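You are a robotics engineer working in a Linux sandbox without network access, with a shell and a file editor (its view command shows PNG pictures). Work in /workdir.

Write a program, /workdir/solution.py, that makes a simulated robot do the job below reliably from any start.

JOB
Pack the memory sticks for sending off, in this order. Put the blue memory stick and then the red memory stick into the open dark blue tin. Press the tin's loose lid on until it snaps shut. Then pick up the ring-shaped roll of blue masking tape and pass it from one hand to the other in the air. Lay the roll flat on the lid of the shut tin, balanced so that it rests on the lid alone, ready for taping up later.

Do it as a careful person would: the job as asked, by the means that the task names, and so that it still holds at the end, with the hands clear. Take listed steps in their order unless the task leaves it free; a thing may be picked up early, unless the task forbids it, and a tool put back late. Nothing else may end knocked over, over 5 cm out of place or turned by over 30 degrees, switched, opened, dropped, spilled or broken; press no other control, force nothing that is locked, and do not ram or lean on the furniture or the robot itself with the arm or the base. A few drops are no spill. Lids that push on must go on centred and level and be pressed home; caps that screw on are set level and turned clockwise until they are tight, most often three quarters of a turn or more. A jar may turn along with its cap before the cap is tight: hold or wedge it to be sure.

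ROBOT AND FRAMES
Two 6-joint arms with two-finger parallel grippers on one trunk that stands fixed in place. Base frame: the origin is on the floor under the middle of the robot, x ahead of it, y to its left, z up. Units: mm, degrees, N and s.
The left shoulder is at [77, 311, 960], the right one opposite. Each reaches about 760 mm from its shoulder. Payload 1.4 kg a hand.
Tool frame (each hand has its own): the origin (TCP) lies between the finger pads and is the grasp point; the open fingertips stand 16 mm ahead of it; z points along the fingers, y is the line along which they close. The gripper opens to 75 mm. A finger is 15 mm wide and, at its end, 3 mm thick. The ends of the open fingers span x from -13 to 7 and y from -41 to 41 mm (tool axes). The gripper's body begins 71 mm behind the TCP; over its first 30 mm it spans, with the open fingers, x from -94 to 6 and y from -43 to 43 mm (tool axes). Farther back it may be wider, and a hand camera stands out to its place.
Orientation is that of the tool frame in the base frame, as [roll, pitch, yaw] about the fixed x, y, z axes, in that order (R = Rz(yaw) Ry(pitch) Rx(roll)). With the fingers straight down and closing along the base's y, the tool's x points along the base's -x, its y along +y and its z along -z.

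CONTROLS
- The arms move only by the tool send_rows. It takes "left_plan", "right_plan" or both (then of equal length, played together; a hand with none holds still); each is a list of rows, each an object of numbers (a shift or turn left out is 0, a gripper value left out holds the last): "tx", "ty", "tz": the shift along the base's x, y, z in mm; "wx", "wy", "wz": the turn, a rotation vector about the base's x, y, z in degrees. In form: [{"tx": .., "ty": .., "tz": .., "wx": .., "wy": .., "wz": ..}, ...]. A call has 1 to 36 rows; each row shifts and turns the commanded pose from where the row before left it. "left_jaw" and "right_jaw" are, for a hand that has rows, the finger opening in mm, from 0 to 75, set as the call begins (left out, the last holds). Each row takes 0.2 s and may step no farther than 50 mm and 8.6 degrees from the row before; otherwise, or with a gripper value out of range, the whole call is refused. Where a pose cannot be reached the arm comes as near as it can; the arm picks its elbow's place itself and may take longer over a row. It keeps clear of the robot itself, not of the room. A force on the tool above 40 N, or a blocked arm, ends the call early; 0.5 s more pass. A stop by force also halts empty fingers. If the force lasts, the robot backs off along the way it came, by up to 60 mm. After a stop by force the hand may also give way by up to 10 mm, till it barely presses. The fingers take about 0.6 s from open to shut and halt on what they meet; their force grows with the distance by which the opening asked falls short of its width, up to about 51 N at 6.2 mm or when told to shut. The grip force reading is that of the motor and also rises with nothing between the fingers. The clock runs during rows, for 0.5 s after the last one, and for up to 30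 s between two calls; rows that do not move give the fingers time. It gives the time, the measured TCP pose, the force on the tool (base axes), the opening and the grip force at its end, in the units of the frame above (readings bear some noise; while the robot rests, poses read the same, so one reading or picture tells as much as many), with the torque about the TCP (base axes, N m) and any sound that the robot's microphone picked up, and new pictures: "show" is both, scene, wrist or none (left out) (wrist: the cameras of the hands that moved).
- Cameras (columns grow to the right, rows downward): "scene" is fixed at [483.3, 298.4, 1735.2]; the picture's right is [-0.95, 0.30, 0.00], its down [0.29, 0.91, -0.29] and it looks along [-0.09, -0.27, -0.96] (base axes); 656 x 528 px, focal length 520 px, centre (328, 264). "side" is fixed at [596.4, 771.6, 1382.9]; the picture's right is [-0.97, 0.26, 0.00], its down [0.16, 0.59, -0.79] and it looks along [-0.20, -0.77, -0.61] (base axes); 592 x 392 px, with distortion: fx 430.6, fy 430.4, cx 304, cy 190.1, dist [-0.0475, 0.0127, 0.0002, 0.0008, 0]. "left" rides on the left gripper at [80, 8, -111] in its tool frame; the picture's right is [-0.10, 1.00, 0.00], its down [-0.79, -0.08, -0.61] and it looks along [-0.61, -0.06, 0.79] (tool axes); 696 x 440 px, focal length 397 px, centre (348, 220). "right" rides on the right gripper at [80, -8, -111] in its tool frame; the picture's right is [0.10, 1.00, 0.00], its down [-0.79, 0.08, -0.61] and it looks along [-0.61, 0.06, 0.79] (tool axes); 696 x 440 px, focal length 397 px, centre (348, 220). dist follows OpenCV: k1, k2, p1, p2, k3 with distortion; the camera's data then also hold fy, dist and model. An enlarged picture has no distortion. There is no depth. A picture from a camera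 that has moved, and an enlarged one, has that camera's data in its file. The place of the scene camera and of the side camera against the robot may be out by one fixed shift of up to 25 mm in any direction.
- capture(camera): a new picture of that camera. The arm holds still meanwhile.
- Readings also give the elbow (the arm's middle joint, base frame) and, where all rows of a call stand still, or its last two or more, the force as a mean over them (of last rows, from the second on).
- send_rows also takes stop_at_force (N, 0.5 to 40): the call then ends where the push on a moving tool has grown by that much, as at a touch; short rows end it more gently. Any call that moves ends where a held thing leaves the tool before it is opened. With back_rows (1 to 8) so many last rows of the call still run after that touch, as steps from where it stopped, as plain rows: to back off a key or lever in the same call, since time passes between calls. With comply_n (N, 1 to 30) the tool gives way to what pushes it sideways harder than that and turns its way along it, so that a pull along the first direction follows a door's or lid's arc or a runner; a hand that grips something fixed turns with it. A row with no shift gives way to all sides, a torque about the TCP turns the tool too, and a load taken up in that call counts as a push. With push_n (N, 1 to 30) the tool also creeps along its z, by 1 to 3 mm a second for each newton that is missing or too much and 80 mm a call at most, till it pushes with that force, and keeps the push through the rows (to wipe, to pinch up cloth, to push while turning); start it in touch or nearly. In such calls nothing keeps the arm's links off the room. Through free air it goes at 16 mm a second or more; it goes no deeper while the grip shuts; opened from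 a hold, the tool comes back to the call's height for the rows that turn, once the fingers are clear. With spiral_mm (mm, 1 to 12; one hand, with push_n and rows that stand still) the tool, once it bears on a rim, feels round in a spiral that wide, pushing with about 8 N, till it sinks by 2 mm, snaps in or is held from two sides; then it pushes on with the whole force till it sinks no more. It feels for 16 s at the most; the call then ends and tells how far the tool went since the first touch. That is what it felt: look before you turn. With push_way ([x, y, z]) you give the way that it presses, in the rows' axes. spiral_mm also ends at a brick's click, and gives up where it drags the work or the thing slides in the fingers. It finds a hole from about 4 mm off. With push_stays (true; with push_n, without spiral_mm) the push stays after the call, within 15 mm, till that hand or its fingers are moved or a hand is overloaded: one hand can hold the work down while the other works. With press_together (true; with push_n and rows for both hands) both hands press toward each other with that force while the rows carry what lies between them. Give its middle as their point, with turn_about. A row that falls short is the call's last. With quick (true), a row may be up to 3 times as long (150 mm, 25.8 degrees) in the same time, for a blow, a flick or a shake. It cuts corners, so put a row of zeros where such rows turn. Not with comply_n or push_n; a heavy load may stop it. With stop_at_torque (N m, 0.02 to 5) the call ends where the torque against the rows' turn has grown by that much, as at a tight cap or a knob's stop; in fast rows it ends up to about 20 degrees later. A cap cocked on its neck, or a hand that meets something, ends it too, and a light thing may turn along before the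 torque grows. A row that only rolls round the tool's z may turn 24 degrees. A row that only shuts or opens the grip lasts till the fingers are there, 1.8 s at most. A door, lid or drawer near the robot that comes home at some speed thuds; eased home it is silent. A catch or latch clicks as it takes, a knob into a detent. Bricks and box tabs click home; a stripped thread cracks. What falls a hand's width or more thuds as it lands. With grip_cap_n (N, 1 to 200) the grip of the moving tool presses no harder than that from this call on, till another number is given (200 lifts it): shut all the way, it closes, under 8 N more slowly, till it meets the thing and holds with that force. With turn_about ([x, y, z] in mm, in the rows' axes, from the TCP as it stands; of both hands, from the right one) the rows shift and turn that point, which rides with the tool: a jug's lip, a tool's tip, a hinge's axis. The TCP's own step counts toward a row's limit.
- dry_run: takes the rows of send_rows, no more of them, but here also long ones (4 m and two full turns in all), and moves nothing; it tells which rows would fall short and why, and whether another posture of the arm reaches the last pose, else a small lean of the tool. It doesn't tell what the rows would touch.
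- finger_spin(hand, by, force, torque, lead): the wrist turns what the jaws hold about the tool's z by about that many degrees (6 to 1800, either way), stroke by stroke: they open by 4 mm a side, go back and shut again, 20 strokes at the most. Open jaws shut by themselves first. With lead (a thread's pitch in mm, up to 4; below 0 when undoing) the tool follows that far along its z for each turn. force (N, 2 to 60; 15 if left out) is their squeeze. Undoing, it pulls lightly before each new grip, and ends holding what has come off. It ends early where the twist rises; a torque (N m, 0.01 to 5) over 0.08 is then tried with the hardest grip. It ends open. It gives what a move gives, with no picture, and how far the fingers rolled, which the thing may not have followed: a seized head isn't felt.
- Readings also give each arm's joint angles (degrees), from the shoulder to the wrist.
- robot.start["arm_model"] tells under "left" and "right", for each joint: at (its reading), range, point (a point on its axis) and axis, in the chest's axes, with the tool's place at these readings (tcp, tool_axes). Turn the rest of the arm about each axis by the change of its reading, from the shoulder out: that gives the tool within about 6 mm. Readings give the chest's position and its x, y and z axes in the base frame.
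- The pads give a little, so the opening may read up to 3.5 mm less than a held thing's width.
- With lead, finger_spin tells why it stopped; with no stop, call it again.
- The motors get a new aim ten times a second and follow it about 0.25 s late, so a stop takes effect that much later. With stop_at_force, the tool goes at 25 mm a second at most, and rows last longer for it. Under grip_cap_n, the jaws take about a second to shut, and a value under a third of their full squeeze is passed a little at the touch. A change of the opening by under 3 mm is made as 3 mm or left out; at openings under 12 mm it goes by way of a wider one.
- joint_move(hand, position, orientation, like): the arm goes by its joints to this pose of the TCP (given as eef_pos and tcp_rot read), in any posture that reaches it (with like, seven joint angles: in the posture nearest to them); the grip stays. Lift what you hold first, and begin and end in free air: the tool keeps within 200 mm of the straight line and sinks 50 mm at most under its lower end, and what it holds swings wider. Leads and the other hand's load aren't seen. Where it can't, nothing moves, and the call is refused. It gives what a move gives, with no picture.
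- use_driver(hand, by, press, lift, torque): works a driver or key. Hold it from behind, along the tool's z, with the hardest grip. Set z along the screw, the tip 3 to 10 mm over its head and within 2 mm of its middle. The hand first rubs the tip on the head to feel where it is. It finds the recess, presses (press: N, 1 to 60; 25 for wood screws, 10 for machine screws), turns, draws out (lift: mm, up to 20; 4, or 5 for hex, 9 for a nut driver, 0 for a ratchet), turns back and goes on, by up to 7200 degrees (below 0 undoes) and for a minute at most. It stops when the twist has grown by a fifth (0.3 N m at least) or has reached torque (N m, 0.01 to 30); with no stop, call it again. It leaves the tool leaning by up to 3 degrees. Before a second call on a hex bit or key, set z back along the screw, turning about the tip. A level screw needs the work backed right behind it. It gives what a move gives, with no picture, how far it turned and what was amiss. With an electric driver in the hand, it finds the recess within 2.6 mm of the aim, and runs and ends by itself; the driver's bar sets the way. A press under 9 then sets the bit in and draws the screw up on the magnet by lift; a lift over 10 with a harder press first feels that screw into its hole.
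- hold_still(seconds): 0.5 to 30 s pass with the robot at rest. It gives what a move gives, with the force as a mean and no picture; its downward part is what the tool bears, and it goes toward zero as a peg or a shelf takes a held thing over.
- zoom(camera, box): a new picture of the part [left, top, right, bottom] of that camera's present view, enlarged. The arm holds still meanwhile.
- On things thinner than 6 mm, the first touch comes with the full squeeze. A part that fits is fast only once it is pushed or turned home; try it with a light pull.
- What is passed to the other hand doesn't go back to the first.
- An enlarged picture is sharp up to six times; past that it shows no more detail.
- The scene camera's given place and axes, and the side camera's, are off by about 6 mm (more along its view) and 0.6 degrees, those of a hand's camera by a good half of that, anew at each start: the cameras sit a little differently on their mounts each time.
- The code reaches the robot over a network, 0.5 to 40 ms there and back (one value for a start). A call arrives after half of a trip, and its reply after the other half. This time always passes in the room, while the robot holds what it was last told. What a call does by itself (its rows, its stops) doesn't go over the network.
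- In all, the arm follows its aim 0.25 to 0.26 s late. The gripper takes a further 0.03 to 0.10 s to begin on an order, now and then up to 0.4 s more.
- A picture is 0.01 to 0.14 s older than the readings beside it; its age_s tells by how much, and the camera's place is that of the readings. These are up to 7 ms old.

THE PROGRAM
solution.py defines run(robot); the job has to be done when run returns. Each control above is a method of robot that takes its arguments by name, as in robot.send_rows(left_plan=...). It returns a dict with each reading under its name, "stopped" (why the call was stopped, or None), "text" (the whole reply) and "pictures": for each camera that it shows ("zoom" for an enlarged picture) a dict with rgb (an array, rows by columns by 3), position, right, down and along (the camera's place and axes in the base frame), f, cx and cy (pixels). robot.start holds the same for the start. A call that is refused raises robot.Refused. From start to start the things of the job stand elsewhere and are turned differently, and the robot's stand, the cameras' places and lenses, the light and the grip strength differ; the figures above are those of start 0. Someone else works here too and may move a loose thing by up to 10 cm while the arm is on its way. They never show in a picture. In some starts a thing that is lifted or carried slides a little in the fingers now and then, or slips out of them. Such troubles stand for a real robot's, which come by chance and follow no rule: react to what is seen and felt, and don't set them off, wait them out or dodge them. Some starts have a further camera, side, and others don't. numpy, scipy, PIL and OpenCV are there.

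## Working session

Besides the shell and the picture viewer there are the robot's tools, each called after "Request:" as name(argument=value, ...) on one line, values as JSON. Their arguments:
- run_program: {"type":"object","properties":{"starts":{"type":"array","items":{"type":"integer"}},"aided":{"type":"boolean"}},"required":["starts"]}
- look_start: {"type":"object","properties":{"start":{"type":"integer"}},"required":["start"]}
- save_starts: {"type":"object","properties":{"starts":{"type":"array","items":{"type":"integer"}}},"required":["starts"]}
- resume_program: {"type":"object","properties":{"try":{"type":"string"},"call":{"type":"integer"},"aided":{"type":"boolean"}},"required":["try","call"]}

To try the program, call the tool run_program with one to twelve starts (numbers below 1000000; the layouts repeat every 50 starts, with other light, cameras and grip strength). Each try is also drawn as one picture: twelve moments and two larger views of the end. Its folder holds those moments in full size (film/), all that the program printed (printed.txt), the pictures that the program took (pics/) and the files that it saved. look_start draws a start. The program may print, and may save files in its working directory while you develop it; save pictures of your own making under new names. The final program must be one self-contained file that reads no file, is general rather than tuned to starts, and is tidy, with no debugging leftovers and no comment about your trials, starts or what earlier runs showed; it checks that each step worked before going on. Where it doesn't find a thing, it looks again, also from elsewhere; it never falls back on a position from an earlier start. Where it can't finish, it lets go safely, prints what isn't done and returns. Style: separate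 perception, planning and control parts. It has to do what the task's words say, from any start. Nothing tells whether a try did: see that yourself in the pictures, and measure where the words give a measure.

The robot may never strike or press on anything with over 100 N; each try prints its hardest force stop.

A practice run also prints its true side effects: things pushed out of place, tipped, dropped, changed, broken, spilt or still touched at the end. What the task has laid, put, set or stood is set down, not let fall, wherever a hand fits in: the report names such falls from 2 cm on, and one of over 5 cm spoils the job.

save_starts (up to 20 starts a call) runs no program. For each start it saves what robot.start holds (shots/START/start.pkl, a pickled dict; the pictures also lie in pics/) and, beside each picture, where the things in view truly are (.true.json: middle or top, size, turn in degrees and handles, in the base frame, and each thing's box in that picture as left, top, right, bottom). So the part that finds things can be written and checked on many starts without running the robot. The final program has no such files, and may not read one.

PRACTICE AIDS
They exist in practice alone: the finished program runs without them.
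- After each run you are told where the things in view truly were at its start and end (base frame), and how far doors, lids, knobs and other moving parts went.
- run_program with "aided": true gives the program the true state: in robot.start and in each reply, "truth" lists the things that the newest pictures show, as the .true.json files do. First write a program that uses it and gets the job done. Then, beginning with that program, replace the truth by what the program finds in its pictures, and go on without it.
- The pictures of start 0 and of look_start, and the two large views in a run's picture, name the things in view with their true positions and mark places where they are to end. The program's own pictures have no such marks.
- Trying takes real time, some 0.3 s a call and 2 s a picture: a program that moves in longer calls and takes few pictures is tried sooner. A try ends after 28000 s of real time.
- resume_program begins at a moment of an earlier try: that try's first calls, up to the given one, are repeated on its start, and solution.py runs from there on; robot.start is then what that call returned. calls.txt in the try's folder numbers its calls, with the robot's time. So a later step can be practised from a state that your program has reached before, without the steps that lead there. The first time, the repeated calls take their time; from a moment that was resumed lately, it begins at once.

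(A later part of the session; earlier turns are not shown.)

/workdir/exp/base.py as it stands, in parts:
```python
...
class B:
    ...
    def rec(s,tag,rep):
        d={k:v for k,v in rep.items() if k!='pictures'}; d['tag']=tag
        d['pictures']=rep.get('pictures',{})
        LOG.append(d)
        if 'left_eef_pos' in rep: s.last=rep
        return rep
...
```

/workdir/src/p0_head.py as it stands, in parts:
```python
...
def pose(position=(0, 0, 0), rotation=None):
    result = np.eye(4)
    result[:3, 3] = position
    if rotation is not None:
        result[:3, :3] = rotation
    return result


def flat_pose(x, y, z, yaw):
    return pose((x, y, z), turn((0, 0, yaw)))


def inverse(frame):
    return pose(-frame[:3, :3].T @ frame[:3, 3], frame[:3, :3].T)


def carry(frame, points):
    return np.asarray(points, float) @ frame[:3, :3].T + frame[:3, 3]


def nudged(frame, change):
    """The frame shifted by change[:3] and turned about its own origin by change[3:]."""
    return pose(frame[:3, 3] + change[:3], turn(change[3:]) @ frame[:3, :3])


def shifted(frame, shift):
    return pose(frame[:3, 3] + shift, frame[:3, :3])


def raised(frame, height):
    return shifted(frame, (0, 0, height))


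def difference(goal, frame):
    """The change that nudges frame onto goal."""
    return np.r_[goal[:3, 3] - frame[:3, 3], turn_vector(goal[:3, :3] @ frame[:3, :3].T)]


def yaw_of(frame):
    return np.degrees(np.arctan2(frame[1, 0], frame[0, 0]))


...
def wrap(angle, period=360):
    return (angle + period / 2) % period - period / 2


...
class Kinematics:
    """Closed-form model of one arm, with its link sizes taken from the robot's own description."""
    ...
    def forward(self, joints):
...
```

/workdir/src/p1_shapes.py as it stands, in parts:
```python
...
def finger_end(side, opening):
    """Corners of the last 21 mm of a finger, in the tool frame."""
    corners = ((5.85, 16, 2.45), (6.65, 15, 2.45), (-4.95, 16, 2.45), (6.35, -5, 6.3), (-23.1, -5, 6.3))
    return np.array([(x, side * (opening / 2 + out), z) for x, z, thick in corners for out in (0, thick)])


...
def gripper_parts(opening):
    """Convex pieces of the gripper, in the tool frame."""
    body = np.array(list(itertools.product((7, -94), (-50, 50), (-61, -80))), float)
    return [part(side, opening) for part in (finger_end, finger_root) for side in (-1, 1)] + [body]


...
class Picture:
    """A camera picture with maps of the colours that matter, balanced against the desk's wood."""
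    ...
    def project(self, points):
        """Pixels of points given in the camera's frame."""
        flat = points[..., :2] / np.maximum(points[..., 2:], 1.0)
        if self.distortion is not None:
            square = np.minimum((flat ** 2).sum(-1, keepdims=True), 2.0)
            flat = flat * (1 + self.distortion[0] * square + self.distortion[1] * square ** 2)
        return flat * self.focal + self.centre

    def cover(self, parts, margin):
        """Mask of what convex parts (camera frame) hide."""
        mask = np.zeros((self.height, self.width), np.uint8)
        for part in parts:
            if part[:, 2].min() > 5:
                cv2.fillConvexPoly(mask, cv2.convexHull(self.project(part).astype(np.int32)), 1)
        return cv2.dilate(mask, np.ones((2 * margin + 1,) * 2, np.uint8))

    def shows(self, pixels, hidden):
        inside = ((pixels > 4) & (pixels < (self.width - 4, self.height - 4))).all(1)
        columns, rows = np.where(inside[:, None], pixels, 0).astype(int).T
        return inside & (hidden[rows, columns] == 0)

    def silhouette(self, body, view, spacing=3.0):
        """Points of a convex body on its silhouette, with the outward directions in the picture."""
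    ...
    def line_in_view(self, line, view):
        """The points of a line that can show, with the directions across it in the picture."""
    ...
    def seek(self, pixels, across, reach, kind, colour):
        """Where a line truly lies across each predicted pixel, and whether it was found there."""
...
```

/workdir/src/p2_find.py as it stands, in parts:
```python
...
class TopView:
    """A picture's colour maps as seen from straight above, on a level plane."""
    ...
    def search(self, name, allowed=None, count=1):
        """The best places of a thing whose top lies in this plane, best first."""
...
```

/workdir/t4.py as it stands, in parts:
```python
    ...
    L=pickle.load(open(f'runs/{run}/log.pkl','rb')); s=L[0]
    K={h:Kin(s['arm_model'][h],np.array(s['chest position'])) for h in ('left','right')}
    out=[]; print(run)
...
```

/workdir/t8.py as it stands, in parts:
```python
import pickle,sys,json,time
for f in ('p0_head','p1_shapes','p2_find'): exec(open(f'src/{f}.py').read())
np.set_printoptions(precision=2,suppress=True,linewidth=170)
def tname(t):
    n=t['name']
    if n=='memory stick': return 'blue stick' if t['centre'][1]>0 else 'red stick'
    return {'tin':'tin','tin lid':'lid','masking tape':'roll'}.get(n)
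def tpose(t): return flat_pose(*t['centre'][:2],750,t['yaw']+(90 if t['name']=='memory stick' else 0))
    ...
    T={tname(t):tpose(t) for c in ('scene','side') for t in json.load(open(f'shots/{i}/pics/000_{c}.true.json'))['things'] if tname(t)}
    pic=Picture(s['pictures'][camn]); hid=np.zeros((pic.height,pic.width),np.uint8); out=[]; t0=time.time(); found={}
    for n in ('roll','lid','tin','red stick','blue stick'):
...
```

```bash
cd /workdir; cat > src/p3_world.py <<'E'


# ======================================================================================
# Perception: measuring things exactly
# ======================================================================================

@dataclass
class Fit:
    """A thing's pose in a camera's frame, and what its lines in the picture tell about that pose."""
    view: np.ndarray
    information: np.ndarray
    gradient: np.ndarray
    count: int              # points of its lines that were found where they belong
    support: float          # their share of those that should show


def thing_lines(picture, name, view):
    shape = SHAPES[name]
    lines = [(*picture.line_in_view(line, view), line.kind, shape.colour, line.spread) for line in shape.lines]
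    if shape.outline:
        lines.append((*picture.silhouette(shape.body, view), "border", shape.colour, 0.15))
    return lines


def finger_lines(picture, opening, view):
    lines = []
    for side in (-1, 1):
        points, across = picture.silhouette(finger_end(side, opening), view, 2.0)
        lines.append((points[points[:, 2] > -2], across[points[:, 2] > -2], "border", "black", 0.05))
    return lines


def weigh_matches(picture, view, matches, scale):
    """Robust normal equations for a nudge of view; each line may lie a little off as a whole."""
    information, gradient, count = np.zeros((6, 6)), np.zeros(6), 0
    for points, across, targets, spread in matches:
        seen = carry(view, points)
        misses = ((targets - picture.project(seen)) * across).sum(1)
        zoom = picture.focal[0] / seen[:, 2:]
        push = zoom * np.c_[across, -(across * seen[:, :2]).sum(1) / seen[:, 2]]
        slopes = np.c_[push, np.radians(np.cross(seen - view[:3, 3], push)), np.ones(len(seen))]
        weights = 1 / (1 + (misses / scale) ** 2) ** 2 / max(1, len(seen) / 40) / (0.3 + spread) ** 2
        normal, pull = slopes.T @ (weights[:, None] * slopes), slopes.T @ (weights * misses)
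        firmness = normal[6, 6] + 1 / ((spread * zoom.mean()) ** 2 + 0.15 ** 2)
        information += normal[:6, :6] - np.outer(normal[:6, 6], normal[:6, 6]) / firmness
        gradient += pull[:6] - normal[:6, 6] * pull[6] / firmness
        count += int((np.abs(misses - pull[6] / firmness) < 1 + spread * zoom.mean()).sum())
    return information, gradient, count


def fit_lines(picture, lines_at, hidden, start, expected, covariance, reach):
    """Moves a model from start till its lines lie on those in the picture."""
    view, firmness = start, np.linalg.inv(covariance + 1e-4 * np.eye(6))
    for reach in np.geomspace(max(reach, 3), 2.5, 5):
        matches, due = [], 0
        for points, across, kind, colour, spread in lines_at(view):
            pixels = picture.project(carry(view, points))
            shown = picture.shows(pixels, hidden)
            if shown.sum() >= 5:
                targets, found = picture.seek(pixels[shown], across[shown], reach, kind, colour)
                due += shown.sum()
                if found.any():
                    matches.append((points[shown][found], across[shown][found], targets[found], spread))
        for scale in reach * np.array([1, 0.7, 0.5, 0.4]):
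            information, gradient, _ = weigh_matches(picture, view, matches, scale)
            view = nudged(view, np.linalg.solve(information + firmness,
                                                gradient + firmness @ difference(expected, view)))
    information, gradient, count = weigh_matches(picture, view, matches, 1.0)
    return Fit(view, information, gradient, count, count / max(due, 1))


class World:
    """A Kalman filter over where the things lie and how far the arms' readings and cameras are out."""

    JOINTS = np.array([0.6, 0.6, 0.8, 2.5, 2.0, 2.5])       # error of the joint readings
    WOBBLE = np.array([1.2, 1.2, 1.2, 0.35, 0.35, 0.35])    # error of the tool that changes as it moves
    MOUNT = np.array([4.0, 4.0, 4.0, 0.4, 0.4, 0.4])        # error of a hand camera's place
    ROUGH = np.array([25, 25, 0.1, 0.1, 0.1, 15.0])         # a thing roughly found on the desk

    def __init__(self, start):
        chest = np.array(start["chest position"])
        self.kinematics = {hand: Kinematics(start["arm_model"][hand], chest) for hand in HANDS}
        spreads = {"desk": [5.0], **{name: self.ROUGH for name in SHAPES}}
        for hand in HANDS:
            spreads.update({(hand, "joints"): self.JOINTS, (hand, "wobble"): self.WOBBLE,
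                            (hand, "mount"): self.MOUNT})
        ends = np.cumsum([len(spread) for spread in spreads.values()])
        self.part = {key: slice(end - len(spreads[key]), end) for key, end in zip(spreads, ends)}
        self.state = np.zeros(ends[-1])
        self.covariance = np.diag(np.concatenate(list(spreads.values())) ** 2)
        self.anchors = {}       # for each thing: the hand that holds it or None, and its pose there
        self.readings, self.joints, self.openings = {}, {}, {}
        self.note(start)
        self.measured_at = dict(self.joints)
        self.mounts = {hand: inverse(self.readings[hand]) @ Picture(start["pictures"][hand]).pose
                       for hand in HANDS}

    def note(self, reply):
        for hand in HANDS:
            rotation = Rotation.from_euler("xyz", reply[f"{hand}_tcp_rot"], degrees=True).as_matrix()
            self.note_reading(hand, pose(reply[f"{hand}_eef_pos"], rotation), reply[f"{hand}_joint angles"])
            self.openings[hand] = reply[f"{hand}_opening"]

    def note_reading(self, hand, reading, angles=None):
        joints = self.kinematics[hand].joints_for(reading)
        if joints is None:
            joints = self.joints[hand] if angles is None else np.array(angles)[Kinematics.MOVING]
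        self.readings[hand], self.joints[hand] = reading, joints

    def _value(self, key, state):
        return (self.state if state is None else state)[self.part[key]]

    def desk(self, state=None):
        return NOMINAL_DESK_Z + self._value("desk", state)[0]

    def tool(self, hand, state=None):
        frame = self.kinematics[hand].forward(self.joints[hand] + self._value((hand, "joints"), state))
        return nudged(frame, self._value((hand, "wobble"), state))

    def joints_for(self, hand, tool):
        """The joint readings at which the tool truly has this pose; None if it is too far away."""
        joints = self.kinematics[hand].joints_for(nudged(tool, -self._value((hand, "wobble"), None)))
        return None if joints is None else joints - self._value((hand, "joints"), None)

    def mount(self, hand, state=None):
        return nudged(self.mounts[hand], self._value((hand, "mount"), state))

    def camera(self, hand, state=None):
        return self.tool(hand, state) @ self.mount(hand, state)

    def thing(self, name, state=None):
        holder, frame = self.anchors[name]
        frame = nudged(frame, self._value(name, state))
        return raised(frame, self.desk(state)) if holder is None else self.tool(holder, state) @ frame

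    def holder(self, name):
        return self.anchors[name][0]

    def in_hand(self, name):
        return nudged(self.anchors[name][1], self._value(name, None))

    def put(self, name, frame, spread, holder=None):
        """Begins anew with a thing at this pose, on the desk or in a hand."""
        base = pose((0, 0, self.desk())) if holder is None else self.tool(holder)
        self.anchors[name] = holder, inverse(base) @ frame
        part = self.part[name]
        self.state[part] = self.covariance[part, :] = self.covariance[:, part] = 0
        self.loosen(name, spread)

    def loosen(self, key, spread):
        self.covariance[self.part[key], self.part[key]] += np.diag(np.square(spread))

    def allow_for_motion(self):
        """What was learned about an arm fades as its posture changes."""
        for hand in HANDS:
            way = np.abs(self.joints[hand] - self.measured_at[hand]).max()
            if way > 0.2:
                kept, part = 0.95 * np.exp(-way / 25), self.part[hand, "wobble"]
                self.state[part] *= kept
                self.covariance[part, :] *= kept
                self.covariance[:, part] *= kept
                self.loosen((hand, "wobble"), self.WOBBLE * np.sqrt(1 - kept ** 2))
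                self.loosen((hand, "joints"), 0.2 * self.JOINTS * np.sqrt(min(way, 60) / 60))
                self.measured_at[hand] = self.joints[hand]

    def _slopes(self, view_at, state):
        view = view_at(state)
        return np.array([difference(view_at(state + 0.01 * unit), view) / 0.01 for unit in np.eye(len(state))]).T

    def expect(self, view_at):
        """The pose that view_at gives for the present state, and its covariance."""
        slopes = self._slopes(view_at, self.state)
        return view_at(self.state), slopes @ self.covariance @ slopes.T

    def absorb(self, view_at, fit):
        state = self.state
        for _ in range(2):
            slopes = self._slopes(view_at, state)
            miss = difference(view_at(state), fit.view) + slopes @ (self.state - state)
            spread = self.covariance @ slopes.T
            gain = spread @ np.linalg.inv(np.eye(6) + fit.information @ slopes @ spread)
            state = self.state + gain @ (fit.gradient - fit.information @ miss)
        covariance = self.covariance - gain @ fit.information @ spread.T
        self.state, self.covariance = state, (covariance + covariance.T) / 2

    def view_of(self, name, hand):
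        return lambda state: inverse(self.camera(hand, state)) @ self.thing(name, state)
E
cat > src/p4_eyes.py <<'E'


class HandView:
    """One picture of a hand's camera, and the measuring of things in it."""

    def __init__(self, world, hand, picture):
        self.world, self.hand, self.picture = world, hand, picture
        world.note_reading(hand, picture.pose @ inverse(world.mounts[hand]))
        world.allow_for_motion()

    def hidden(self, name=None):
        """Mask of what the grippers, and other things that are held, hide."""
        world = self.world
        parts = [carry(world.tool(hand), part) for hand in HANDS for part in gripper_parts(world.openings[hand])]
        parts += [carry(world.thing(other), SHAPES[other].body) for other in world.anchors
                  if other != name and world.holder(other)]
        to_camera = inverse(world.camera(self.hand))
        return self.picture.cover([carry(to_camera, part) for part in parts], 3)

    def measure_fingers(self):
        """Learns from the fingertips where the camera sits on the hand."""
        world, picture = self.world, self.picture

        def view_at(state):
            return inverse(world.mount(self.hand, state))

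        expected, covariance = world.expect(view_at)
        reach = 8 * np.sqrt(np.trace(covariance[:3, :3]))
        fit = fit_lines(picture, lambda view: finger_lines(picture, world.openings[self.hand], view),
                        np.zeros(picture.rgb.shape[:2], np.uint8), expected, expected, covariance,
                        min(reach, 24))
        if fit.support > 0.7:
            world.absorb(view_at, fit)
        return fit.support > 0.7

    def sight(self, name, radius):
        """The best rough match of a level thing within radius of where it is believed to be."""
        frame, size = self.world.thing(name), SHAPES[name].size
        half = radius + size[0] / 2 + 20
        area = [(middle - half, middle + half) for middle in frame[:2, 3]]
        top = TopView(self.picture, self.world.camera(self.hand), self.hidden(name), area,
                      frame[2, 3] + size[2], 1.0 if half < 120 else 1.5)
        return top.search(name, lambda x, y: np.hypot(x - frame[0, 3], y - frame[1, 3]) < radius)[0]

    def fit(self, name, start=None, hidden=None):
        """Fits a thing's lines, beginning at start (a pose in the base frame) or where it is believed to be."""
        world, picture = self.world, self.picture
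        expected, covariance = world.expect(world.view_of(name, self.hand))
        doubt = np.sqrt(np.trace(covariance[:3, :3])) + np.radians(np.sqrt(np.trace(covariance[3:, 3:]))) * 30
        reach = min(2 * doubt, 7 if start is None else 4) * picture.focal[0] / expected[2, 3]
        start = expected if start is None else inverse(world.camera(self.hand)) @ start
        hidden = self.hidden(name) if hidden is None else hidden | self.hidden(name)
        return fit_lines(picture, lambda view: thing_lines(picture, name, view), hidden,
                         start, expected, covariance, reach)

    def absorb(self, name, fit):
        self.world.absorb(self.world.view_of(name, self.hand), fit)
E
cat > t11.py <<'E'
from t8 import *
for f in ('p3_world','p4_eyes'): exec(open(f'src/{f}.py').read())
L=pickle.load(open(sys.argv[1],'rb'))
st=L[0]; W=World(st); n0=int(sys.argv[1].split('start')[1].split('/')[0])
T={tname(t):tpose(t) for c in ('scene','side') for t in json.load(open(f'shots/{n0}/pics/000_{c}.true.json'))['things'] if tname(t)}
for n in T: W.put(n,shifted(T[n],(8,-10,0)),W.ROUGH)
print('FK check',difference(W.tool('left'),W.readings['left']),W.joints['left'],st['left_joint angles'])
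for i,d in enumerate(L[1:]):
    if 'left_eef_pos' in d: W.note(d)
    if d['tag']!='look': continue
    (h,p),=d['pictures'].items()
    t0=time.time()
    V=HandView(W,h,Picture(p)); ok=V.measure_fingers(); out=[]
    for n in ('lid','tin','roll','red stick','blue stick'):
        v=inverse(W.camera(h))@W.thing(n); px=V.picture.project(v[:3,3])
        if not(40<px[0]<656 and 30<px[1]<410 and v[2,3]<420): continue
        s=V.sight(n,40); 
        st_=s.frame
        if SHAPES[n].period!=360:
            dy=wrap(yaw_of(st_)-yaw_of(W.thing(n)),SHAPES[n].period or 1e-3); st_=flat_pose(*st_[:3,3],yaw_of(W.thing(n))+dy)
        f=V.fit(n,st_); inn=difference(W.camera(h)@f.view,W.thing(n))
        if f.support>0.5 and s.score>0.4: V.absorb(n,f)
        out.append(f"   {n[:4]} z={v[2,3]:.0f} sc {s.score:.2f} sup {f.support:.2f}/{f.count} inn {np.round(inn,1)} err {np.round(difference(W.thing(n),T[n]),1)[[0,1,2,5]]}")
    print(i,h,ok,f"{time.time()-t0:.1f}s",'J',np.round(W._value((h,'joints'),None),1),'W',np.round(W._value((h,'wobble'),None),1),'M',np.round(W._value((h,'mount'),None),1)); print('\n'.join(out))
E
python3 t11.py runs/004_start0/log.pkl
```

```text
FK check [ 0.  0. -0.  0. -0.  0.] [-32.18   5.26 104.18  70.28  90.65 -31.88] [-32.2, 5.2, 0.0, 104.2, 70.2, 90.6, -31.9]
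4 right True 1.0s J [-0.1  0.1  0.1  1.7  0.7 -0.2] W [ 0.1 -0.   0.  -0.   0.   0. ] M [ 0.4 -1.   0.2 -0.   0.1  0.2]
   lid z=201 sc 0.87 sup 0.92/276 inn [-4.8 14.9  0.1  1.4 -1.8  0.8] err [-6.5 -1.7 -0.2  0.8]
   red  z=204 sc 0.81 sup 1.00/77 inn [-13.8   8.2   0.6  -0.2   0.1   0.6] err [-4.8 -1.4 -0.1  0.8]
10 right True 0.9s J [-0.1  0.1  0.2  1.8  0.7 -0.2] W [-0.   0.   0.  -0.   0.   0.1] M [ 0.4 -1.2  0.3 -0.1  0.1  0.2]
   lid z=199 sc 0.91 sup 0.86/247 inn [-0.2 -0.2  0.3 -0.1  0.1 -0.2] err [-6.2 -1.4 -0.1  0.8]
   red  z=196 sc 0.13 sup 0.00/0 inn [-0.  0.  0.  0.  0.  0.] err [-5.2 -1.4 -0.1  0.7]
15 right True 1.2s J [-0.2  0.   0.2  2.1  0.8  0.9] W [ 0.1 -0.2 -0.3  0.   0.1  0.1] M [ 0.5 -1.3  0.4 -0.1  0.   0.2]
   lid z=258 sc 0.95 sup 0.91/206 inn [ 1.4  1.4  1.4 -0.7 -0.3 -0.2] err [-6.7 -0.9  0.2 -0.6]
   tin z=238 sc 0.51 sup 0.91/97 inn [-14.2  10.9   1.3   0.2  -0.1  -1.1] err [-6.  -0.1  0.8 -0.9]
   red  z=254 sc 0.25 sup 0.00/0 inn [-0.  0.  0.  0.  0. -0.] err [-7.6 -1.9  0.8 -0.6]
18 right True 1.7s J [-0.1 -0.1  0.1  2.6  0.7  1.1] W [-0.1  0.1  1.  -0.   0.1  0.1] M [ 0.6 -1.2  0.4 -0.1  0.   0.2]
   lid z=199 sc 0.92 sup 0.92/263 inn [ 0.8 -0.7 -2.2 -0.1 -0.2 -0.1] err [-7.1 -1.9  1.  -0.5]
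   tin z=273 sc 0.54 sup 0.81/66 inn [ 0.9  0.2 -0.1  0.  -0.1 -0.4] err [-5.1  0.3  1.2 -1.5]
   red  z=157 sc 0.07 sup 0.00/0 inn [-0.  0.  0.  0. -0. -0.] err [-8.5 -2.   1.2 -0.8]
   blue z=347 sc 0.08 sup 0.00/0 inn [ 0. -0.  0.  0.  0.  0.] err [  8.  -10.    1.2   0. ]
20 right True 1.0s J [-0.2 -0.2  0.   2.6  0.8  1.2] W [ 0.5  0.   0.2 -0.1  0.2 -0.1] M [ 0.6 -1.2  0.4 -0.1 -0.   0.2]
   lid z=198 sc 0.92 sup 0.85/247 inn [-1.2  0.4 -0.5  0.1 -0.1  0.2] err [-7.8 -2.   1.1 -0.6]
   red  z=228 sc 0.14 sup 0.00/0 inn [-0.  0.  0.  0. -0. -0.] err [-8.9 -2.1  1.1 -0.7]
22 right True 0.9s J [-0.1 -0.2  0.1  2.3  0.8  1.4] W [ 0.7  0.8 -0.1 -0.1  0.1  0.1] M [ 0.7 -1.2  0.5 -0.1 -0.   0.2]
   lid z=196 sc 0.92 sup 0.82/250 inn [-2.5 -1.7  0.2  0.2  0.3 -0.2] err [-8.4 -2.3  0.6 -0.9]
   red  z=243 sc 0.11 sup 0.00/0 inn [-0.  0.  0.  0.  0. -0.] err [-9.8 -2.5  0.7 -0.9]
24 right True 0.7s J [-0.3 -0.   0.3  2.2  0.7  1.3] W [ 0.2 -1.  -0.6  0.2  0.1 -0.1] M [ 0.8 -1.2  0.5 -0.1 -0.1  0.2]
   lid z=195 sc 0.80 sup 0.96/274 inn [ 0.5  2.3  1.6 -0.3 -0.3  0.4] err [-8.7 -2.1  0.3 -0.7]
   tin z=301 sc 0.11 sup 0.95/20 inn [-0.7 -0.3  0.2  0.   0.1  0.2] err [-6.6  0.   0.3 -1.4]
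26 right True 1.0s J [-0.2  0.1  0.4  2.   0.7  1. ] W [ 0.7  0.5 -1.2 -0.2  0.2  0.1] M [ 0.8 -1.2  0.5 -0.1 -0.1  0.2]
   lid z=218 sc 0.90 sup 0.93/256 inn [-0.6 -0.7  3.   0.3 -0.2 -0.3] err [-9.  -2.3  0.2 -0.5]
   red  z=224 sc 0.16 sup 0.00/0 inn [-0.  0.  0.  0. -0.  0.] err [-10.   -2.4   0.2  -0.6]
28 right True 1.0s J [-0.2  0.2  0.3  2.1  0.5  1.3] W [ 0.7  0.5 -0.3  0.   0.2  0.1] M [ 0.8 -1.2  0.6 -0.1 -0.1  0.2]
   lid z=219 sc 0.92 sup 0.88/240 inn [-0.2 -1.6 -0.3 -0.4 -0.1  0.1] err [-9.2 -2.3  0.1 -0.7]
   red  z=204 sc 0.13 sup 0.00/0 inn [0. 0. 0. 0. 0. 0.] err [-10.5  -2.4   0.2  -0.8]
30 right True 1.3s J [-0.3 -0.1  0.   2.4  0.5  1.2] W [-0.1 -0.8  0.3  0.2 -0.2 -0. ] M [ 0.8 -1.2  0.6 -0.1 -0.1  0.2]
   lid z=279 sc 0.94 sup 1.00/245 inn [-2.3  1.1  0.1  0.2  0.7  0.2] err [-9.  -2.2  0.7 -0.8]
   tin z=257 sc 0.74 sup 0.87/136 inn [ 1.5 -0.6 -3.3 -0.6 -0.1 -0.1] err [-6.5 -0.4  2.5 -1.4]
   red  z=276 sc 0.12 sup 0.00/0 inn [-0.  0.  0. -0. -0. -0.] err [-10.3  -1.9   2.4  -0.8]
32 right True 0.9s J [-0.1 -0.1 -0.   2.6  0.4  1.4] W [-0.7  0.5  0.8  0.  -0.2  0.1] M [ 0.9 -1.2  0.6 -0.1 -0.1  0.2]
   lid z=199 sc 0.90 sup 0.96/286 inn [ 1.8 -1.9 -1.4  0.1 -0.1 -0.2] err [-9.1 -1.9  2.3 -0.9]
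   red  z=198 sc 0.13 sup 0.00/0 inn [-0.  0.  0.  0.  0. -0.] err [-10.6  -2.    2.4  -1. ]
34 right True 0.9s J [-0.1 -0.2  0.   2.7  0.4  1.6] W [-0.4  0.5  1.2 -0.  -0.2  0. ] M [ 0.9 -1.3  0.6 -0.1 -0.1  0.2]
   lid z=182 sc 0.80 sup 0.99/246 inn [-0.6 -0.5 -1.2  0.1  0.1  0. ] err [-9.3 -1.9  2.4 -1. ]
   red  z=179 sc -0.25 sup 0.00/0 inn [ 0.  0.  0. -0.  0.  0.] err [-10.9  -2.1   2.5  -1.1]
37 right True 0.8s J [-0.2 -0.3  0.1  3.   0.4  1.8] W [-0.  -0.4 -0.7  0.1 -0.  -0. ] M [ 0.9 -1.3  0.6 -0.1 -0.1  0.2]
   lid z=194 sc 0.84 sup 0.84/194 inn [ 1.3  0.8  2.3 -0.3 -0.4  0.2] err [-9.4 -2.   3.4 -1.1]
   red  z=190 sc 0.01 sup 0.00/0 inn [-0.  0.  0.  0. -0.  0.] err [-11.2  -2.1   3.5  -1.2]
40 right True 0.4s J [-0.2 -0.3  0.1  3.   0.4  1.8] W [-0. -0. -0.  0. -0. -0.] M [ 0.8 -1.3  0.6 -0.1 -0.1  0.2]
   red  z=188 sc -0.20 sup 0.15/10 inn [43.1  3.2 13.6  0.2 -7.4 -0.5] err [-11.2  -2.1   3.5  -1.2]
45 right True 0.6s J [-0.5 -0.2  0.1  2.7 -0.1  0.7] W [ 1.3 -0.4  0.   0.1  0.4  0.1] M [ 0.9 -1.3  0.6 -0.1 -0.1  0.2]
   tin z=238 sc 0.94 sup 0.89/176 inn [-3.9 -0.5  0.1 -0.3 -0.5 -0.7] err [-7.7 -0.7  3.2 -1.4]
   blue z=305 sc 0.31 sup 0.80/12 inn [-13.2  15.   -0.    0.    0.   -0.1] err [  8.  -10.    3.2   0. ]
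48 right True 1.1s J [-0.5 -0.1 -0.1  3.2  0.3  0.9] W [ 0.4  0.7  0.2 -0.4  0.1 -0.2] M [ 0.9 -1.3  0.6 -0.1 -0.1  0.2]
   lid z=260 sc 0.92 sup 0.97/239 inn [ 0.1  2.9 -1.5  0.8  0.2  0.4] err [-10.3  -2.1   3.1  -0.5]
   tin z=230 sc 0.92 sup 0.84/149 inn [ 1.3 -1.5 -1.3 -0.  -0.2  0.1] err [-8.1 -1.   3.2 -1.3]
   blue z=275 sc 0.68 sup 0.91/50 inn [-14.3   9.5  -0.1  -0.    0.   -0.7] err [-5.6 -1.1  3.2 -0.8]
50 right True 0.7s J [-0.4 -0.2 -0.2  3.3  0.6  0.7] W [ 0.2  0.4  0.4 -0.2  0.   0.1] M [ 0.8 -1.3  0.5 -0.1 -0.1  0.2]
   tin z=239 sc 0.97 sup 0.93/123 inn [-0.5 -0.  -0.2  0.4  0.1 -0.5] err [-7.8 -1.7  3.1 -1.4]
   blue z=319 sc 0.81 sup 0.77/30 inn [-0.9  0.1 -0.1 -0.   0.   0.6] err [-6.4 -1.5  3.2 -0.4]
53 right True 0.8s J [-0.6 -0.2 -0.1  3.4  0.2  0.7] W [ 1.1 -1.2  0.2  0.3  0.4  0.2] M [ 0.8 -1.3  0.5 -0.1 -0.1  0.2]
   tin z=266 sc 0.97 sup 0.83/168 inn [ 0.5  1.3  0.4 -0.6 -0.8 -0.3] err [-7.7 -1.7  2.8 -1.6]
   blue z=342 sc 0.30 sup 0.50/12 inn [ 0.1  0.1  0.1  0.  -0.  -0. ] err [-6.  -1.5  2.8 -0.6]
56 right True 0.7s J [-0.6 -0.1 -0.1  3.  -0.1  0.5] W [ 0.6  0.2 -0.3  0.2  0.2  0.1] M [ 0.8 -1.3  0.5 -0.1 -0.1  0.2]
   tin z=238 sc 0.96 sup 0.94/189 inn [-0.6 -2.9  0.6 -0.4 -0.1 -0.3] err [-7.9 -1.8  2.6 -1.6]
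   blue z=301 sc 0.36 sup 0.68/15 inn [ 0.   0.1  0.3  0.1 -0.1 -0. ] err [-6.2 -1.6  2.7 -0.6]
61 left True 0.1s J [ 0.1 -0.3 -0.4 -2.5  1.5 -0.6] W [-0.  -0.   0.1  0.1 -0.1 -0. ] M [-2.9  0.4  4.2 -0.2 -0.3  0.3]
   roll z=262 sc 0.82 sup 0.99/277 inn [-15.2   9.7  -7.5  -1.5   3.3  -0.4] err [13.2  5.9  2.4 -0.9]
64 left True 0.1s J [ 0.1 -0.2 -0.6 -2.4  1.1 -2.6] W [ 0.  -0.1  0.8  0.1  0.1 -0. ] M [-2.8  0.5  4.2 -0.2 -0.3  0.3]
   roll z=253 sc 0.95 sup 1.00/263 inn [-0.3 -0.4 -2.  -0.9 -0.1  0.4] err [13.8  4.6  1.7 -2.6]
67 left True 0.6s J [ 1.6 -0.6  0.  -2.4  0.6 -3.9] W [-0.2 -0.6 -0.1  0.2 -0.  -0.1] M [-2.7  0.1  4.3 -0.3 -0.4  0.2]
   roll z=257 sc 0.99 sup 0.99/272 inn [ 0.2  1.5  0.4 -0.  -0.   0.1] err [13.7  5.   1.7 -2.4]
   blue z=311 sc 0.79 sup 0.90/38 inn [22.4  5.6 -0.2 -0.  -0.1  1.8] err [ 2.6 -7.9  1.7 -1.9]
69 left False 0.1s J [ 1.7 -0.6  0.1 -2.6  0.8 -3.6] W [-0.5  0.1 -0.4 -0.  -0.2  0. ] M [-2.7  0.2  4.3 -0.3 -0.4  0.2]
   roll z=256 sc 0.98 sup 0.99/270 inn [-0.7 -0.2  0.3  0.   0.5 -0.2] err [ 10.6 -11.3   1.8  -5.2]
73 left True 0.7s J [ 1.7 -0.4  0.1 -2.3  0.4 -3.7] W [-0.2  0.4 -0.8 -0.1  0.2 -0. ] M [-2.7  0.3  4.3 -0.3 -0.4  0.2]
   tin z=154 sc 0.62 sup 0.96/141 inn [ 2.3  0.7  2.4  0.5 -0.7  0.8] err [-0.8 -8.1  1.7 -2.9]
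   blue z=169 sc 0.85 sup 1.00/95 inn [ 1.8 -2.2 -1.4 -0.2 -0.4 -0.5] err [ 2.9 -9.   1.6 -2. ]
76 left True 2.0s J [ 1.8 -0.5  0.2 -2.6  0.4 -3.6] W [-1.  -0.4  0.9  0.1 -0.1  0. ] M [-2.7  0.3  4.3 -0.3 -0.3  0.2]
   lid z=362 sc 0.58 sup 0.95/137 inn [ 0.   2.3 -2.3  0.3  0.4  0.2] err [ -7.7 -10.4   1.5  -2. ]
   tin z=234 sc 0.83 sup 0.82/144 inn [ 0.5  0.4 -0.6 -0.2  0.  -0.1] err [-0.6 -8.4  1.  -2.8]
   red  z=405 sc -0.00 sup 0.00/0 inn [-0.  0. -0.  0.  0.  0.] err [-10.7 -10.8   1.   -2.1]
   blue z=208 sc 0.83 sup 1.00/74 inn [ 0.5 -1.1 -0.5 -0.   0.  -0.1] err [ 3.4 -9.5  0.7 -2.1]
78 left True 1.2s J [ 1.9 -0.4  0.2 -2.5  0.6 -3.6] W [-0.4 -0.1 -0.2  0.1 -0.1  0. ] M [-2.7  0.3  4.3 -0.3 -0.4  0.2]
   lid z=415 sc 0.83 sup 0.63/113 inn [ 0.2 -1.4  2.  -0.2  0.1 -0.1] err [ -7.5 -11.1   0.6  -2.1]
   tin z=275 sc 0.58 sup 0.97/98 inn [-0.   0.4 -0.2 -0.1 -0.  -0. ] err [-0.5 -8.6  0.6 -2.8]
   blue z=209 sc 0.89 sup 1.00/75 inn [ 0.2  0.2  0.3  0.  -0.  -0.1] err [ 3.5 -9.7  0.6 -2.2]
80 left True 1.2s J [ 1.8 -0.5  0.2 -2.3  0.5 -3.6] W [ 0.   0.6  0.9 -0.1  0.1 -0. ] M [-2.7  0.3  4.3 -0.3 -0.4  0.2]
   lid z=384 sc 0.45 sup 1.00/118 inn [-0.2  0.3 -0.8  0.2 -0.1 -0.1] err [ -7.5 -11.    0.5  -2.1]
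   tin z=245 sc 0.99 sup 0.89/180 inn [ 0.4 -1.3 -1.   0.  -0.3  0.2] err [-0.6 -8.6  0.2 -2.8]
   blue z=205 sc 0.69 sup 1.00/69 inn [ 0.1 -0.1 -0.3 -0.1  0.  -0. ] err [ 3.4 -9.6  0.3 -2.1]
82 left True 0.7s J [ 1.9 -0.5  0.3 -2.4  0.6 -3.6] W [-0.9 -0.2  0.2  0.  -0.3  0. ] M [-2.7  0.3  4.3 -0.3 -0.4  0.2]
   lid z=407 sc 0.95 sup 0.83/156 inn [ 0.6  0.2 -0.3 -0.1  0.4  0.3] err [ -7.5 -11.3   0.3  -2.1]
   tin z=248 sc 0.99 sup 0.93/189 inn [ 0.6  0.4  0.2 -0.   0.1 -0.2] err [-0.4 -8.9  0.3 -2.8]
84 left False 1.7s J [ 2.1 -0.8  0.5 -2.6  0.5 -3.5] W [-1.5  0.7  1.1 -0.2 -0.3 -0.1] M [-2.7  0.3  4.3 -0.3 -0.4  0.2]
   lid z=361 sc 0.34 sup 0.95/113 inn [ 0.6  1.  -3.4  0.4  0.2 -0.2] err [ -7.4 -11.4   0.3  -2.1]
   tin z=250 sc 0.96 sup 0.96/195 inn [ 1.5  0.6 -2.3  0.5  0.2  0.4] err [-0.5 -9.3 -0.1 -2.7]
   red  z=399 sc 0.06 sup 0.00/0 inn [-0.  0.  0.  0. -0.  0.] err [-10.3 -11.9  -0.   -2.1]
   blue z=239 sc 0.66 sup 0.82/59 inn [ 0.9 -0.5 -0.8 -0.1  0.2 -0.2] err [  3.5 -10.5  -0.1  -2.1]
```

```bash
cd /workdir; cat > t12.py <<'E'
from t8 import *
for f in ('p3_world','p4_eyes'): exec(open(f'src/{f}.py').read())
for run in sys.argv[1:]:
  L=pickle.load(open(run,'rb'))
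  st=L[0]; W=World(st); n0=int(run.split('start')[1].split('/')[0]); print(run)
  T={tname(t):tpose(t) for c in ('scene','side') for t in json.load(open(f'shots/{n0}/pics/000_{c}.true.json'))['things'] if tname(t)}
  for n in T: W.put(n,T[n],[.3,.3,.05,.05,.05,.3])
  W.covariance[0,0]=0.01
  last={h:np.zeros(6) for h in HANDS}; qp=dict(W.joints)
  for i,d in enumerate(L[1:]):
    if 'left_eef_pos' in d:
        W.note(d)
        for h in HANDS:
            dq=W.joints[h]-qp[h]; last[h]=np.where(abs(dq)>0.15,np.sign(dq),last[h])
        qp=dict(W.joints)
    if d['tag']!='look': continue
    (h,p),=d['pictures'].items()
    W.loosen((h,'wobble'),[5,5,5,1,1,1])
    V=HandView(W,h,Picture(p)); ok=V.measure_fingers(); out=[]
    for n in ('lid','tin','roll','blue stick'):
        v=inverse(W.camera(h))@W.thing(n); px=V.picture.project(v[:3,3])
        if not(40<px[0]<656 and 30<px[1]<410 and v[2,3]<420): continue
        s=V.sight(n,40); st_=s.frame
        if SHAPES[n].period!=360:
            dy=wrap(yaw_of(st_)-yaw_of(W.thing(n)),SHAPES[n].period or 1e-3); st_=flat_pose(*st_[:3,3],yaw_of(W.thing(n))+dy)
        f=V.fit(n,st_)
        if f.support>0.5 and s.score>0.4: V.absorb(n,f); out.append(n[:3])
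    if out and out!=['rol']:
        print(h[0],'dq',np.round(W.kinematics[h].joints_for(W.tool(h))-W.joints[h],1),'dir',last[h].astype(int),'q',W.joints[h].astype(int),np.round(difference(W.tool(h),W.readings[h])[:3],1),*out)
E
python3 t12.py runs/004_start{0,3}/log.pkl
```

```text
runs/004_start0/log.pkl
r dq [-0.1  1.7 -3.   2.9  0.9  0.7] dir [ 1 -1  1 -1 -1 -1] q [14 60 51 68 90 13] [-1.4 -3.2 -0.1] lid
r dq [-0.1  1.2 -1.8  2.5  0.8  0.5] dir [ 1 -1 -1 -1 -1  1] q [15 40 87 37 93 15] [-1.8 -3.5 -1.5] lid
r dq [-0.5  1.  -0.9  2.   0.4  0.3] dir [ 1 -1  1 -1  1  1] q [ 20  16 122  12  99  18] [-2.7 -5.2 -4. ] lid
r dq [-0.1  1.3 -2.4  3.5  0.6  0.4] dir [-1  1 -1  1 -1 -1] q [ 13  41  86  38  83 -25] [-3.4 -3.1 -0.3] lid tin
r dq [-0.2  1.6 -2.8  3.5  0.8  0.4] dir [ 1  1 -1  1  1  1] q [ 17  42  83  43 100  46] [-1.2 -4.3 -0.3] lid
r dq [ 0.2  2.3 -4.2  4.   1.1  0.6] dir [-1  1 -1  1 -1  1] q [10 51 67 61 89 80] [ 0.5 -1.5 -0.4] lid
r dq [-0.5  1.9 -3.2  3.4  0.5  0.5] dir [ 1  1 -1  1  1 -1] q [ 18  56  60  64  90 -61] [-1.5 -6.2  0.2] lid
r dq [-0.2  2.1 -2.9  2.9  0.8  0.2] dir [ 1 -1  1 -1  1  1] q [ 20  46  74  53 102  20] [-0.2 -4.3 -3. ] lid
r dq [-0.1  2.3 -3.1  3.3  0.3  0.7] dir [-1 -1  1 -1 -1 -1] q [ 9 39 85 43 82 10] [-0.5 -1.3 -3.5] lid
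r dq [-0.5  1.6 -2.4  2.3  0.4  0.3] dir [ 1  1 -1  1  1  1] q [14 45 61 72 90 14] [-0.  -4.4 -1. ] lid tin
r dq [ 0.1  2.2 -4.2  4.   0.7  0.6] dir [-1  1 -1 -1 -1 -1] q [13 59 52 67 89 13] [-1.8 -1.3  1.5] lid
r dq [ 0.3  2.8 -5.8  5.1  0.7  0.9] dir [-1  1  1 -1  1 -1] q [ 4 60 55 64 90  4] [-0.1  0.7  3.3] lid
r dq [-0.3  2.  -2.8  3.7  0.   0.3] dir [ 1 -1  1 -1  1  1] q [  5  27 116   6  92   5] [-0.9 -2.  -5. ] lid
r dq [-1.3  2.  -3.1  3.9 -0.7 -1.1] dir [-1  1  1 -1 -1 -1] q [36 41 79 44 91  6] [ 2.1 -9.8 -2.2] tin
r dq [-0.9  1.9 -2.7  3.7  0.5 -0.2] dir [ 1 -1  1 -1  1  1] q [ 41  39  82  42 102  39] [ 2.  -9.5 -3.5] lid tin blu
r dq [-0.7  2.2 -3.4  4.2  0.4 -0.3] dir [-1  1 -1  1 -1 -1] q [ 33  44  73  50  81 -35] [ 0.1 -8.2 -2.5] tin blu
r dq [-2.1  1.6 -2.3  4.  -1.5 -1.1] dir [ 1 -1  1 -1  1  1] q [ 38  20 114  15  94   7] [  2.9 -12.1  -4.4] tin
r dq [-1.3  2.1 -3.1  3.9 -0.9 -1.3] dir [-1  1 -1  1 -1 -1] q [37 41 79 44 91  6] [ 2.1 -9.4 -2.6] tin
l dq [ 0.8 -2.7  4.  -4.   1.2 -2.7] dir [-1  1 -1  1 -1 -1] q [ -2  40  73  54  79 -41] [ 2.3 -0.8  3.4] tin rol blu
l dq [ 1.  -0.4  0.1 -0.6  1.  -1.8] dir [-1  1 -1  1 -1 -1] q [24 54 65 51 93 24] [ 0.2 -5.   2.7] tin blu
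l dq [ 1.4 -1.9  2.4 -3.4  1.4 -2.2] dir [-1 -1  1 -1 -1 -1] q [ 23  30 104  20  87  -6] [ 0.7 -5.9  5.6] lid tin blu
l dq [ 1.2 -2.2  3.7 -4.3  1.1 -2.2] dir [-1  1 -1  1 -1 -1] q [ 22  47  69  55  82 -46] [ 2.5 -6.6  1.7] lid tin blu
l dq [ 1.3 -1.4  1.6 -2.7  1.1 -2.1] dir [ 1 -1  1 -1  1  1] q [35 30 94 35 88 -4] [ 0.9 -6.7  4.6] lid tin blu
l dq [ 1.5 -2.2  3.  -4.   1.5 -2. ] dir [-1  1 -1  1 -1 -1] q [ 29  35  85  43  77 -38] [ 0.9 -7.7  4.2] lid tin
l dq [ 1.8 -2.3  2.6 -3.4  1.3 -2.2] dir [ 1 -1  1 -1  1  1] q [ 42  22 111  17 100  19] [-3.9 -6.3  7.3] tin blu
runs/004_start3/log.pkl
r dq [ 0.4 -1.   1.5 -1.3  0.1 -2.4] dir [-1  1 -1  1  1 -1] q [19 65 40 73 89 19] [0.3 1.3 1.2] lid tin
r dq [ 0.4 -0.1 -0.2 -0.  -0.  -2.7] dir [-1 -1 -1 -1  1 -1] q [21 43 81 40 95 21] [0.2 1.2 1.7] lid tin
r dq [ 0.3 -0.8  0.8 -0.7  0.1 -2.7] dir [ 1 -1  1 -1  1 -1] q [ 28  20 116  15 103  25] [-1.3 -0.7  2.2] lid tin
r dq [ 0.3 -1.   1.1 -0.9  0.  -2.7] dir [-1  1 -1  1 -1 -1] q [ 19  43  81  40  84 -19] [0.4 0.3 2.8] lid tin
r dq [ 0.  -0.9  1.5 -1.6 -0.1 -2.7] dir [ 1  1 -1  1  1  1] q [ 23  47  74  48 101  52] [-0.9 -1.   0.7] lid tin
r dq [ 0.3 -1.   1.3 -1.4  0.  -2.5] dir [-1  1 -1  1 -1  1] q [16 54 61 63 89 86] [-1.4  2.1  2. ] lid
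r dq [-0.1 -0.1  0.1 -0.3 -0.3 -3. ] dir [ 1  1 -1  1 -1 -1] q [ 23  62  49  69  90 -56] [ 3.3 -0.1  0.2] lid tin
r dq [ 0.2  0.9 -2.   1.5  0.  -2.4] dir [ 1 -1  1 -1  1  1] q [ 26  52  63  59 103  26] [0.9 0.6 1.8] lid tin
r dq [ 0.1  0.3 -1.1  0.9 -0.2 -3.1] dir [-1 -1  1 -1 -1 -1] q [16 42 81 44 83 16] [ 1.3 -0.3  2.2] lid tin
r dq [ 0.1 -0.5  0.7 -1.  -0.2 -2.6] dir [ 1  1 -1  1  1  1] q [20 51 50 78 90 20] [ 1.6 -0.2  0.3] lid tin
r dq [ 0.4 -1.1  1.9 -1.6 -0.  -2.5] dir [-1  1 -1 -1  1 -1] q [19 66 39 74 90 19] [-0.1  1.4  0.7] lid tin
r dq [ 0.2 -0.9  1.3 -1.1 -0.1 -2.9] dir [-1 -1  1 -1 -1 -1] q [ 9 63 49 67 89  9] [ 0.4 -0.1  1.4] lid
r dq [-0.1 -0.4  0.1 -0.1 -0.5 -3.1] dir [ 1 -1  1 -1  1  1] q [ 13  29 113   8  96  11] [ 0.7 -1.4  2.5] lid
r dq [ 0.2 -0.8  1.6 -1.4  0.3 -2.6] dir [ 1  1 -1 -1 -1 -1] q [31 44 72 47 90  1] [ 0.1 -1.5 -0.4] lid tin blu
r dq [ 0.2  0.3 -0.6  0.3 -0.  -2.5] dir [ 1 -1  1 -1  1  1] q [ 35  41  79  42 101  33] [0.6 0.2 0.6] lid tin blu
r dq [ 0.3 -1.   1.6 -1.4  0.3 -2.6] dir [-1  1 -1  1 -1 -1] q [ 27  49  64  55  79 -41] [1.  1.3 1.4] tin blu
r dq [ 0.3 -0.7  0.6 -0.5  0.2 -2.7] dir [ 1 -1  1 -1  1  1] q [ 31  23 110  15  90   0] [ 0.1 -1.   2.4] lid tin blu
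r dq [ 0.5 -0.9  1.6 -1.7  0.2 -2.6] dir [-1  1 -1  1 -1  1] q [31 44 72 47 90  1] [-0.   1.5  0.7] lid tin blu
l dq [-0.7  0.1 -0.1  0.5 -1.3  1.5] dir [-1 -1 -1  1 -1 -1] q [ -5  16 109  43  89  -5] [-1.5 -1.2  0.1] rol blu
l dq [-0.6  0.1 -0.2  0.7 -1.4  1.5] dir [-1 -1  1 -1 -1 -1] q [ -7  -4 143  10  86  -6] [-1.7 -2.4 -0.4] rol blu
l dq [-0.5 -0.1 -0.4  0.  -1.   2. ] dir [-1  1 -1  1 -1 -1] q [-4 43 68 78 90 -4] [ 2.  -1.2  1.5] rol blu
l dq [-0.7 -0.3  0.5  0.1 -0.9  1.6] dir [ 1  1 -1  1  1 -1] q [18 49 73 47 93 18] [-1.3  2.5  0.5] blu
l dq [-0.7  0.4 -0.5  1.  -1.1  1.4] dir [-1 -1  1 -1 -1 -1] q [ 16  27 109  19  84 -12] [-1.6  1.6 -1. ] lid blu
l dq [-0.9  0.4 -1.   1.3 -0.8  2. ] dir [ 1  1 -1  1 -1 -1] q [ 17  44  75  53  81 -52] [-1.4  4.6  0.9] tin blu
l dq [-1.   0.2  0.   1.  -1.2  1.4] dir [ 1 -1  1 -1  1  1] q [36 41 76 42 88 -3] [-1.5  5.8 -1.8] lid tin
l dq [-0.6 -0.4  0.4  0.7 -0.5  1.6] dir [-1  1 -1  1 -1 -1] q [ 31  46  65  51  77 -36] [-3.1  5.   0.6] lid tin
l dq [-0.8 -0.1  0.3  1.  -0.7  1.4] dir [ 1 -1  1 -1  1  1] q [ 42  32  96  23 100  19] [-1.6  6.  -1.7] lid tin
```

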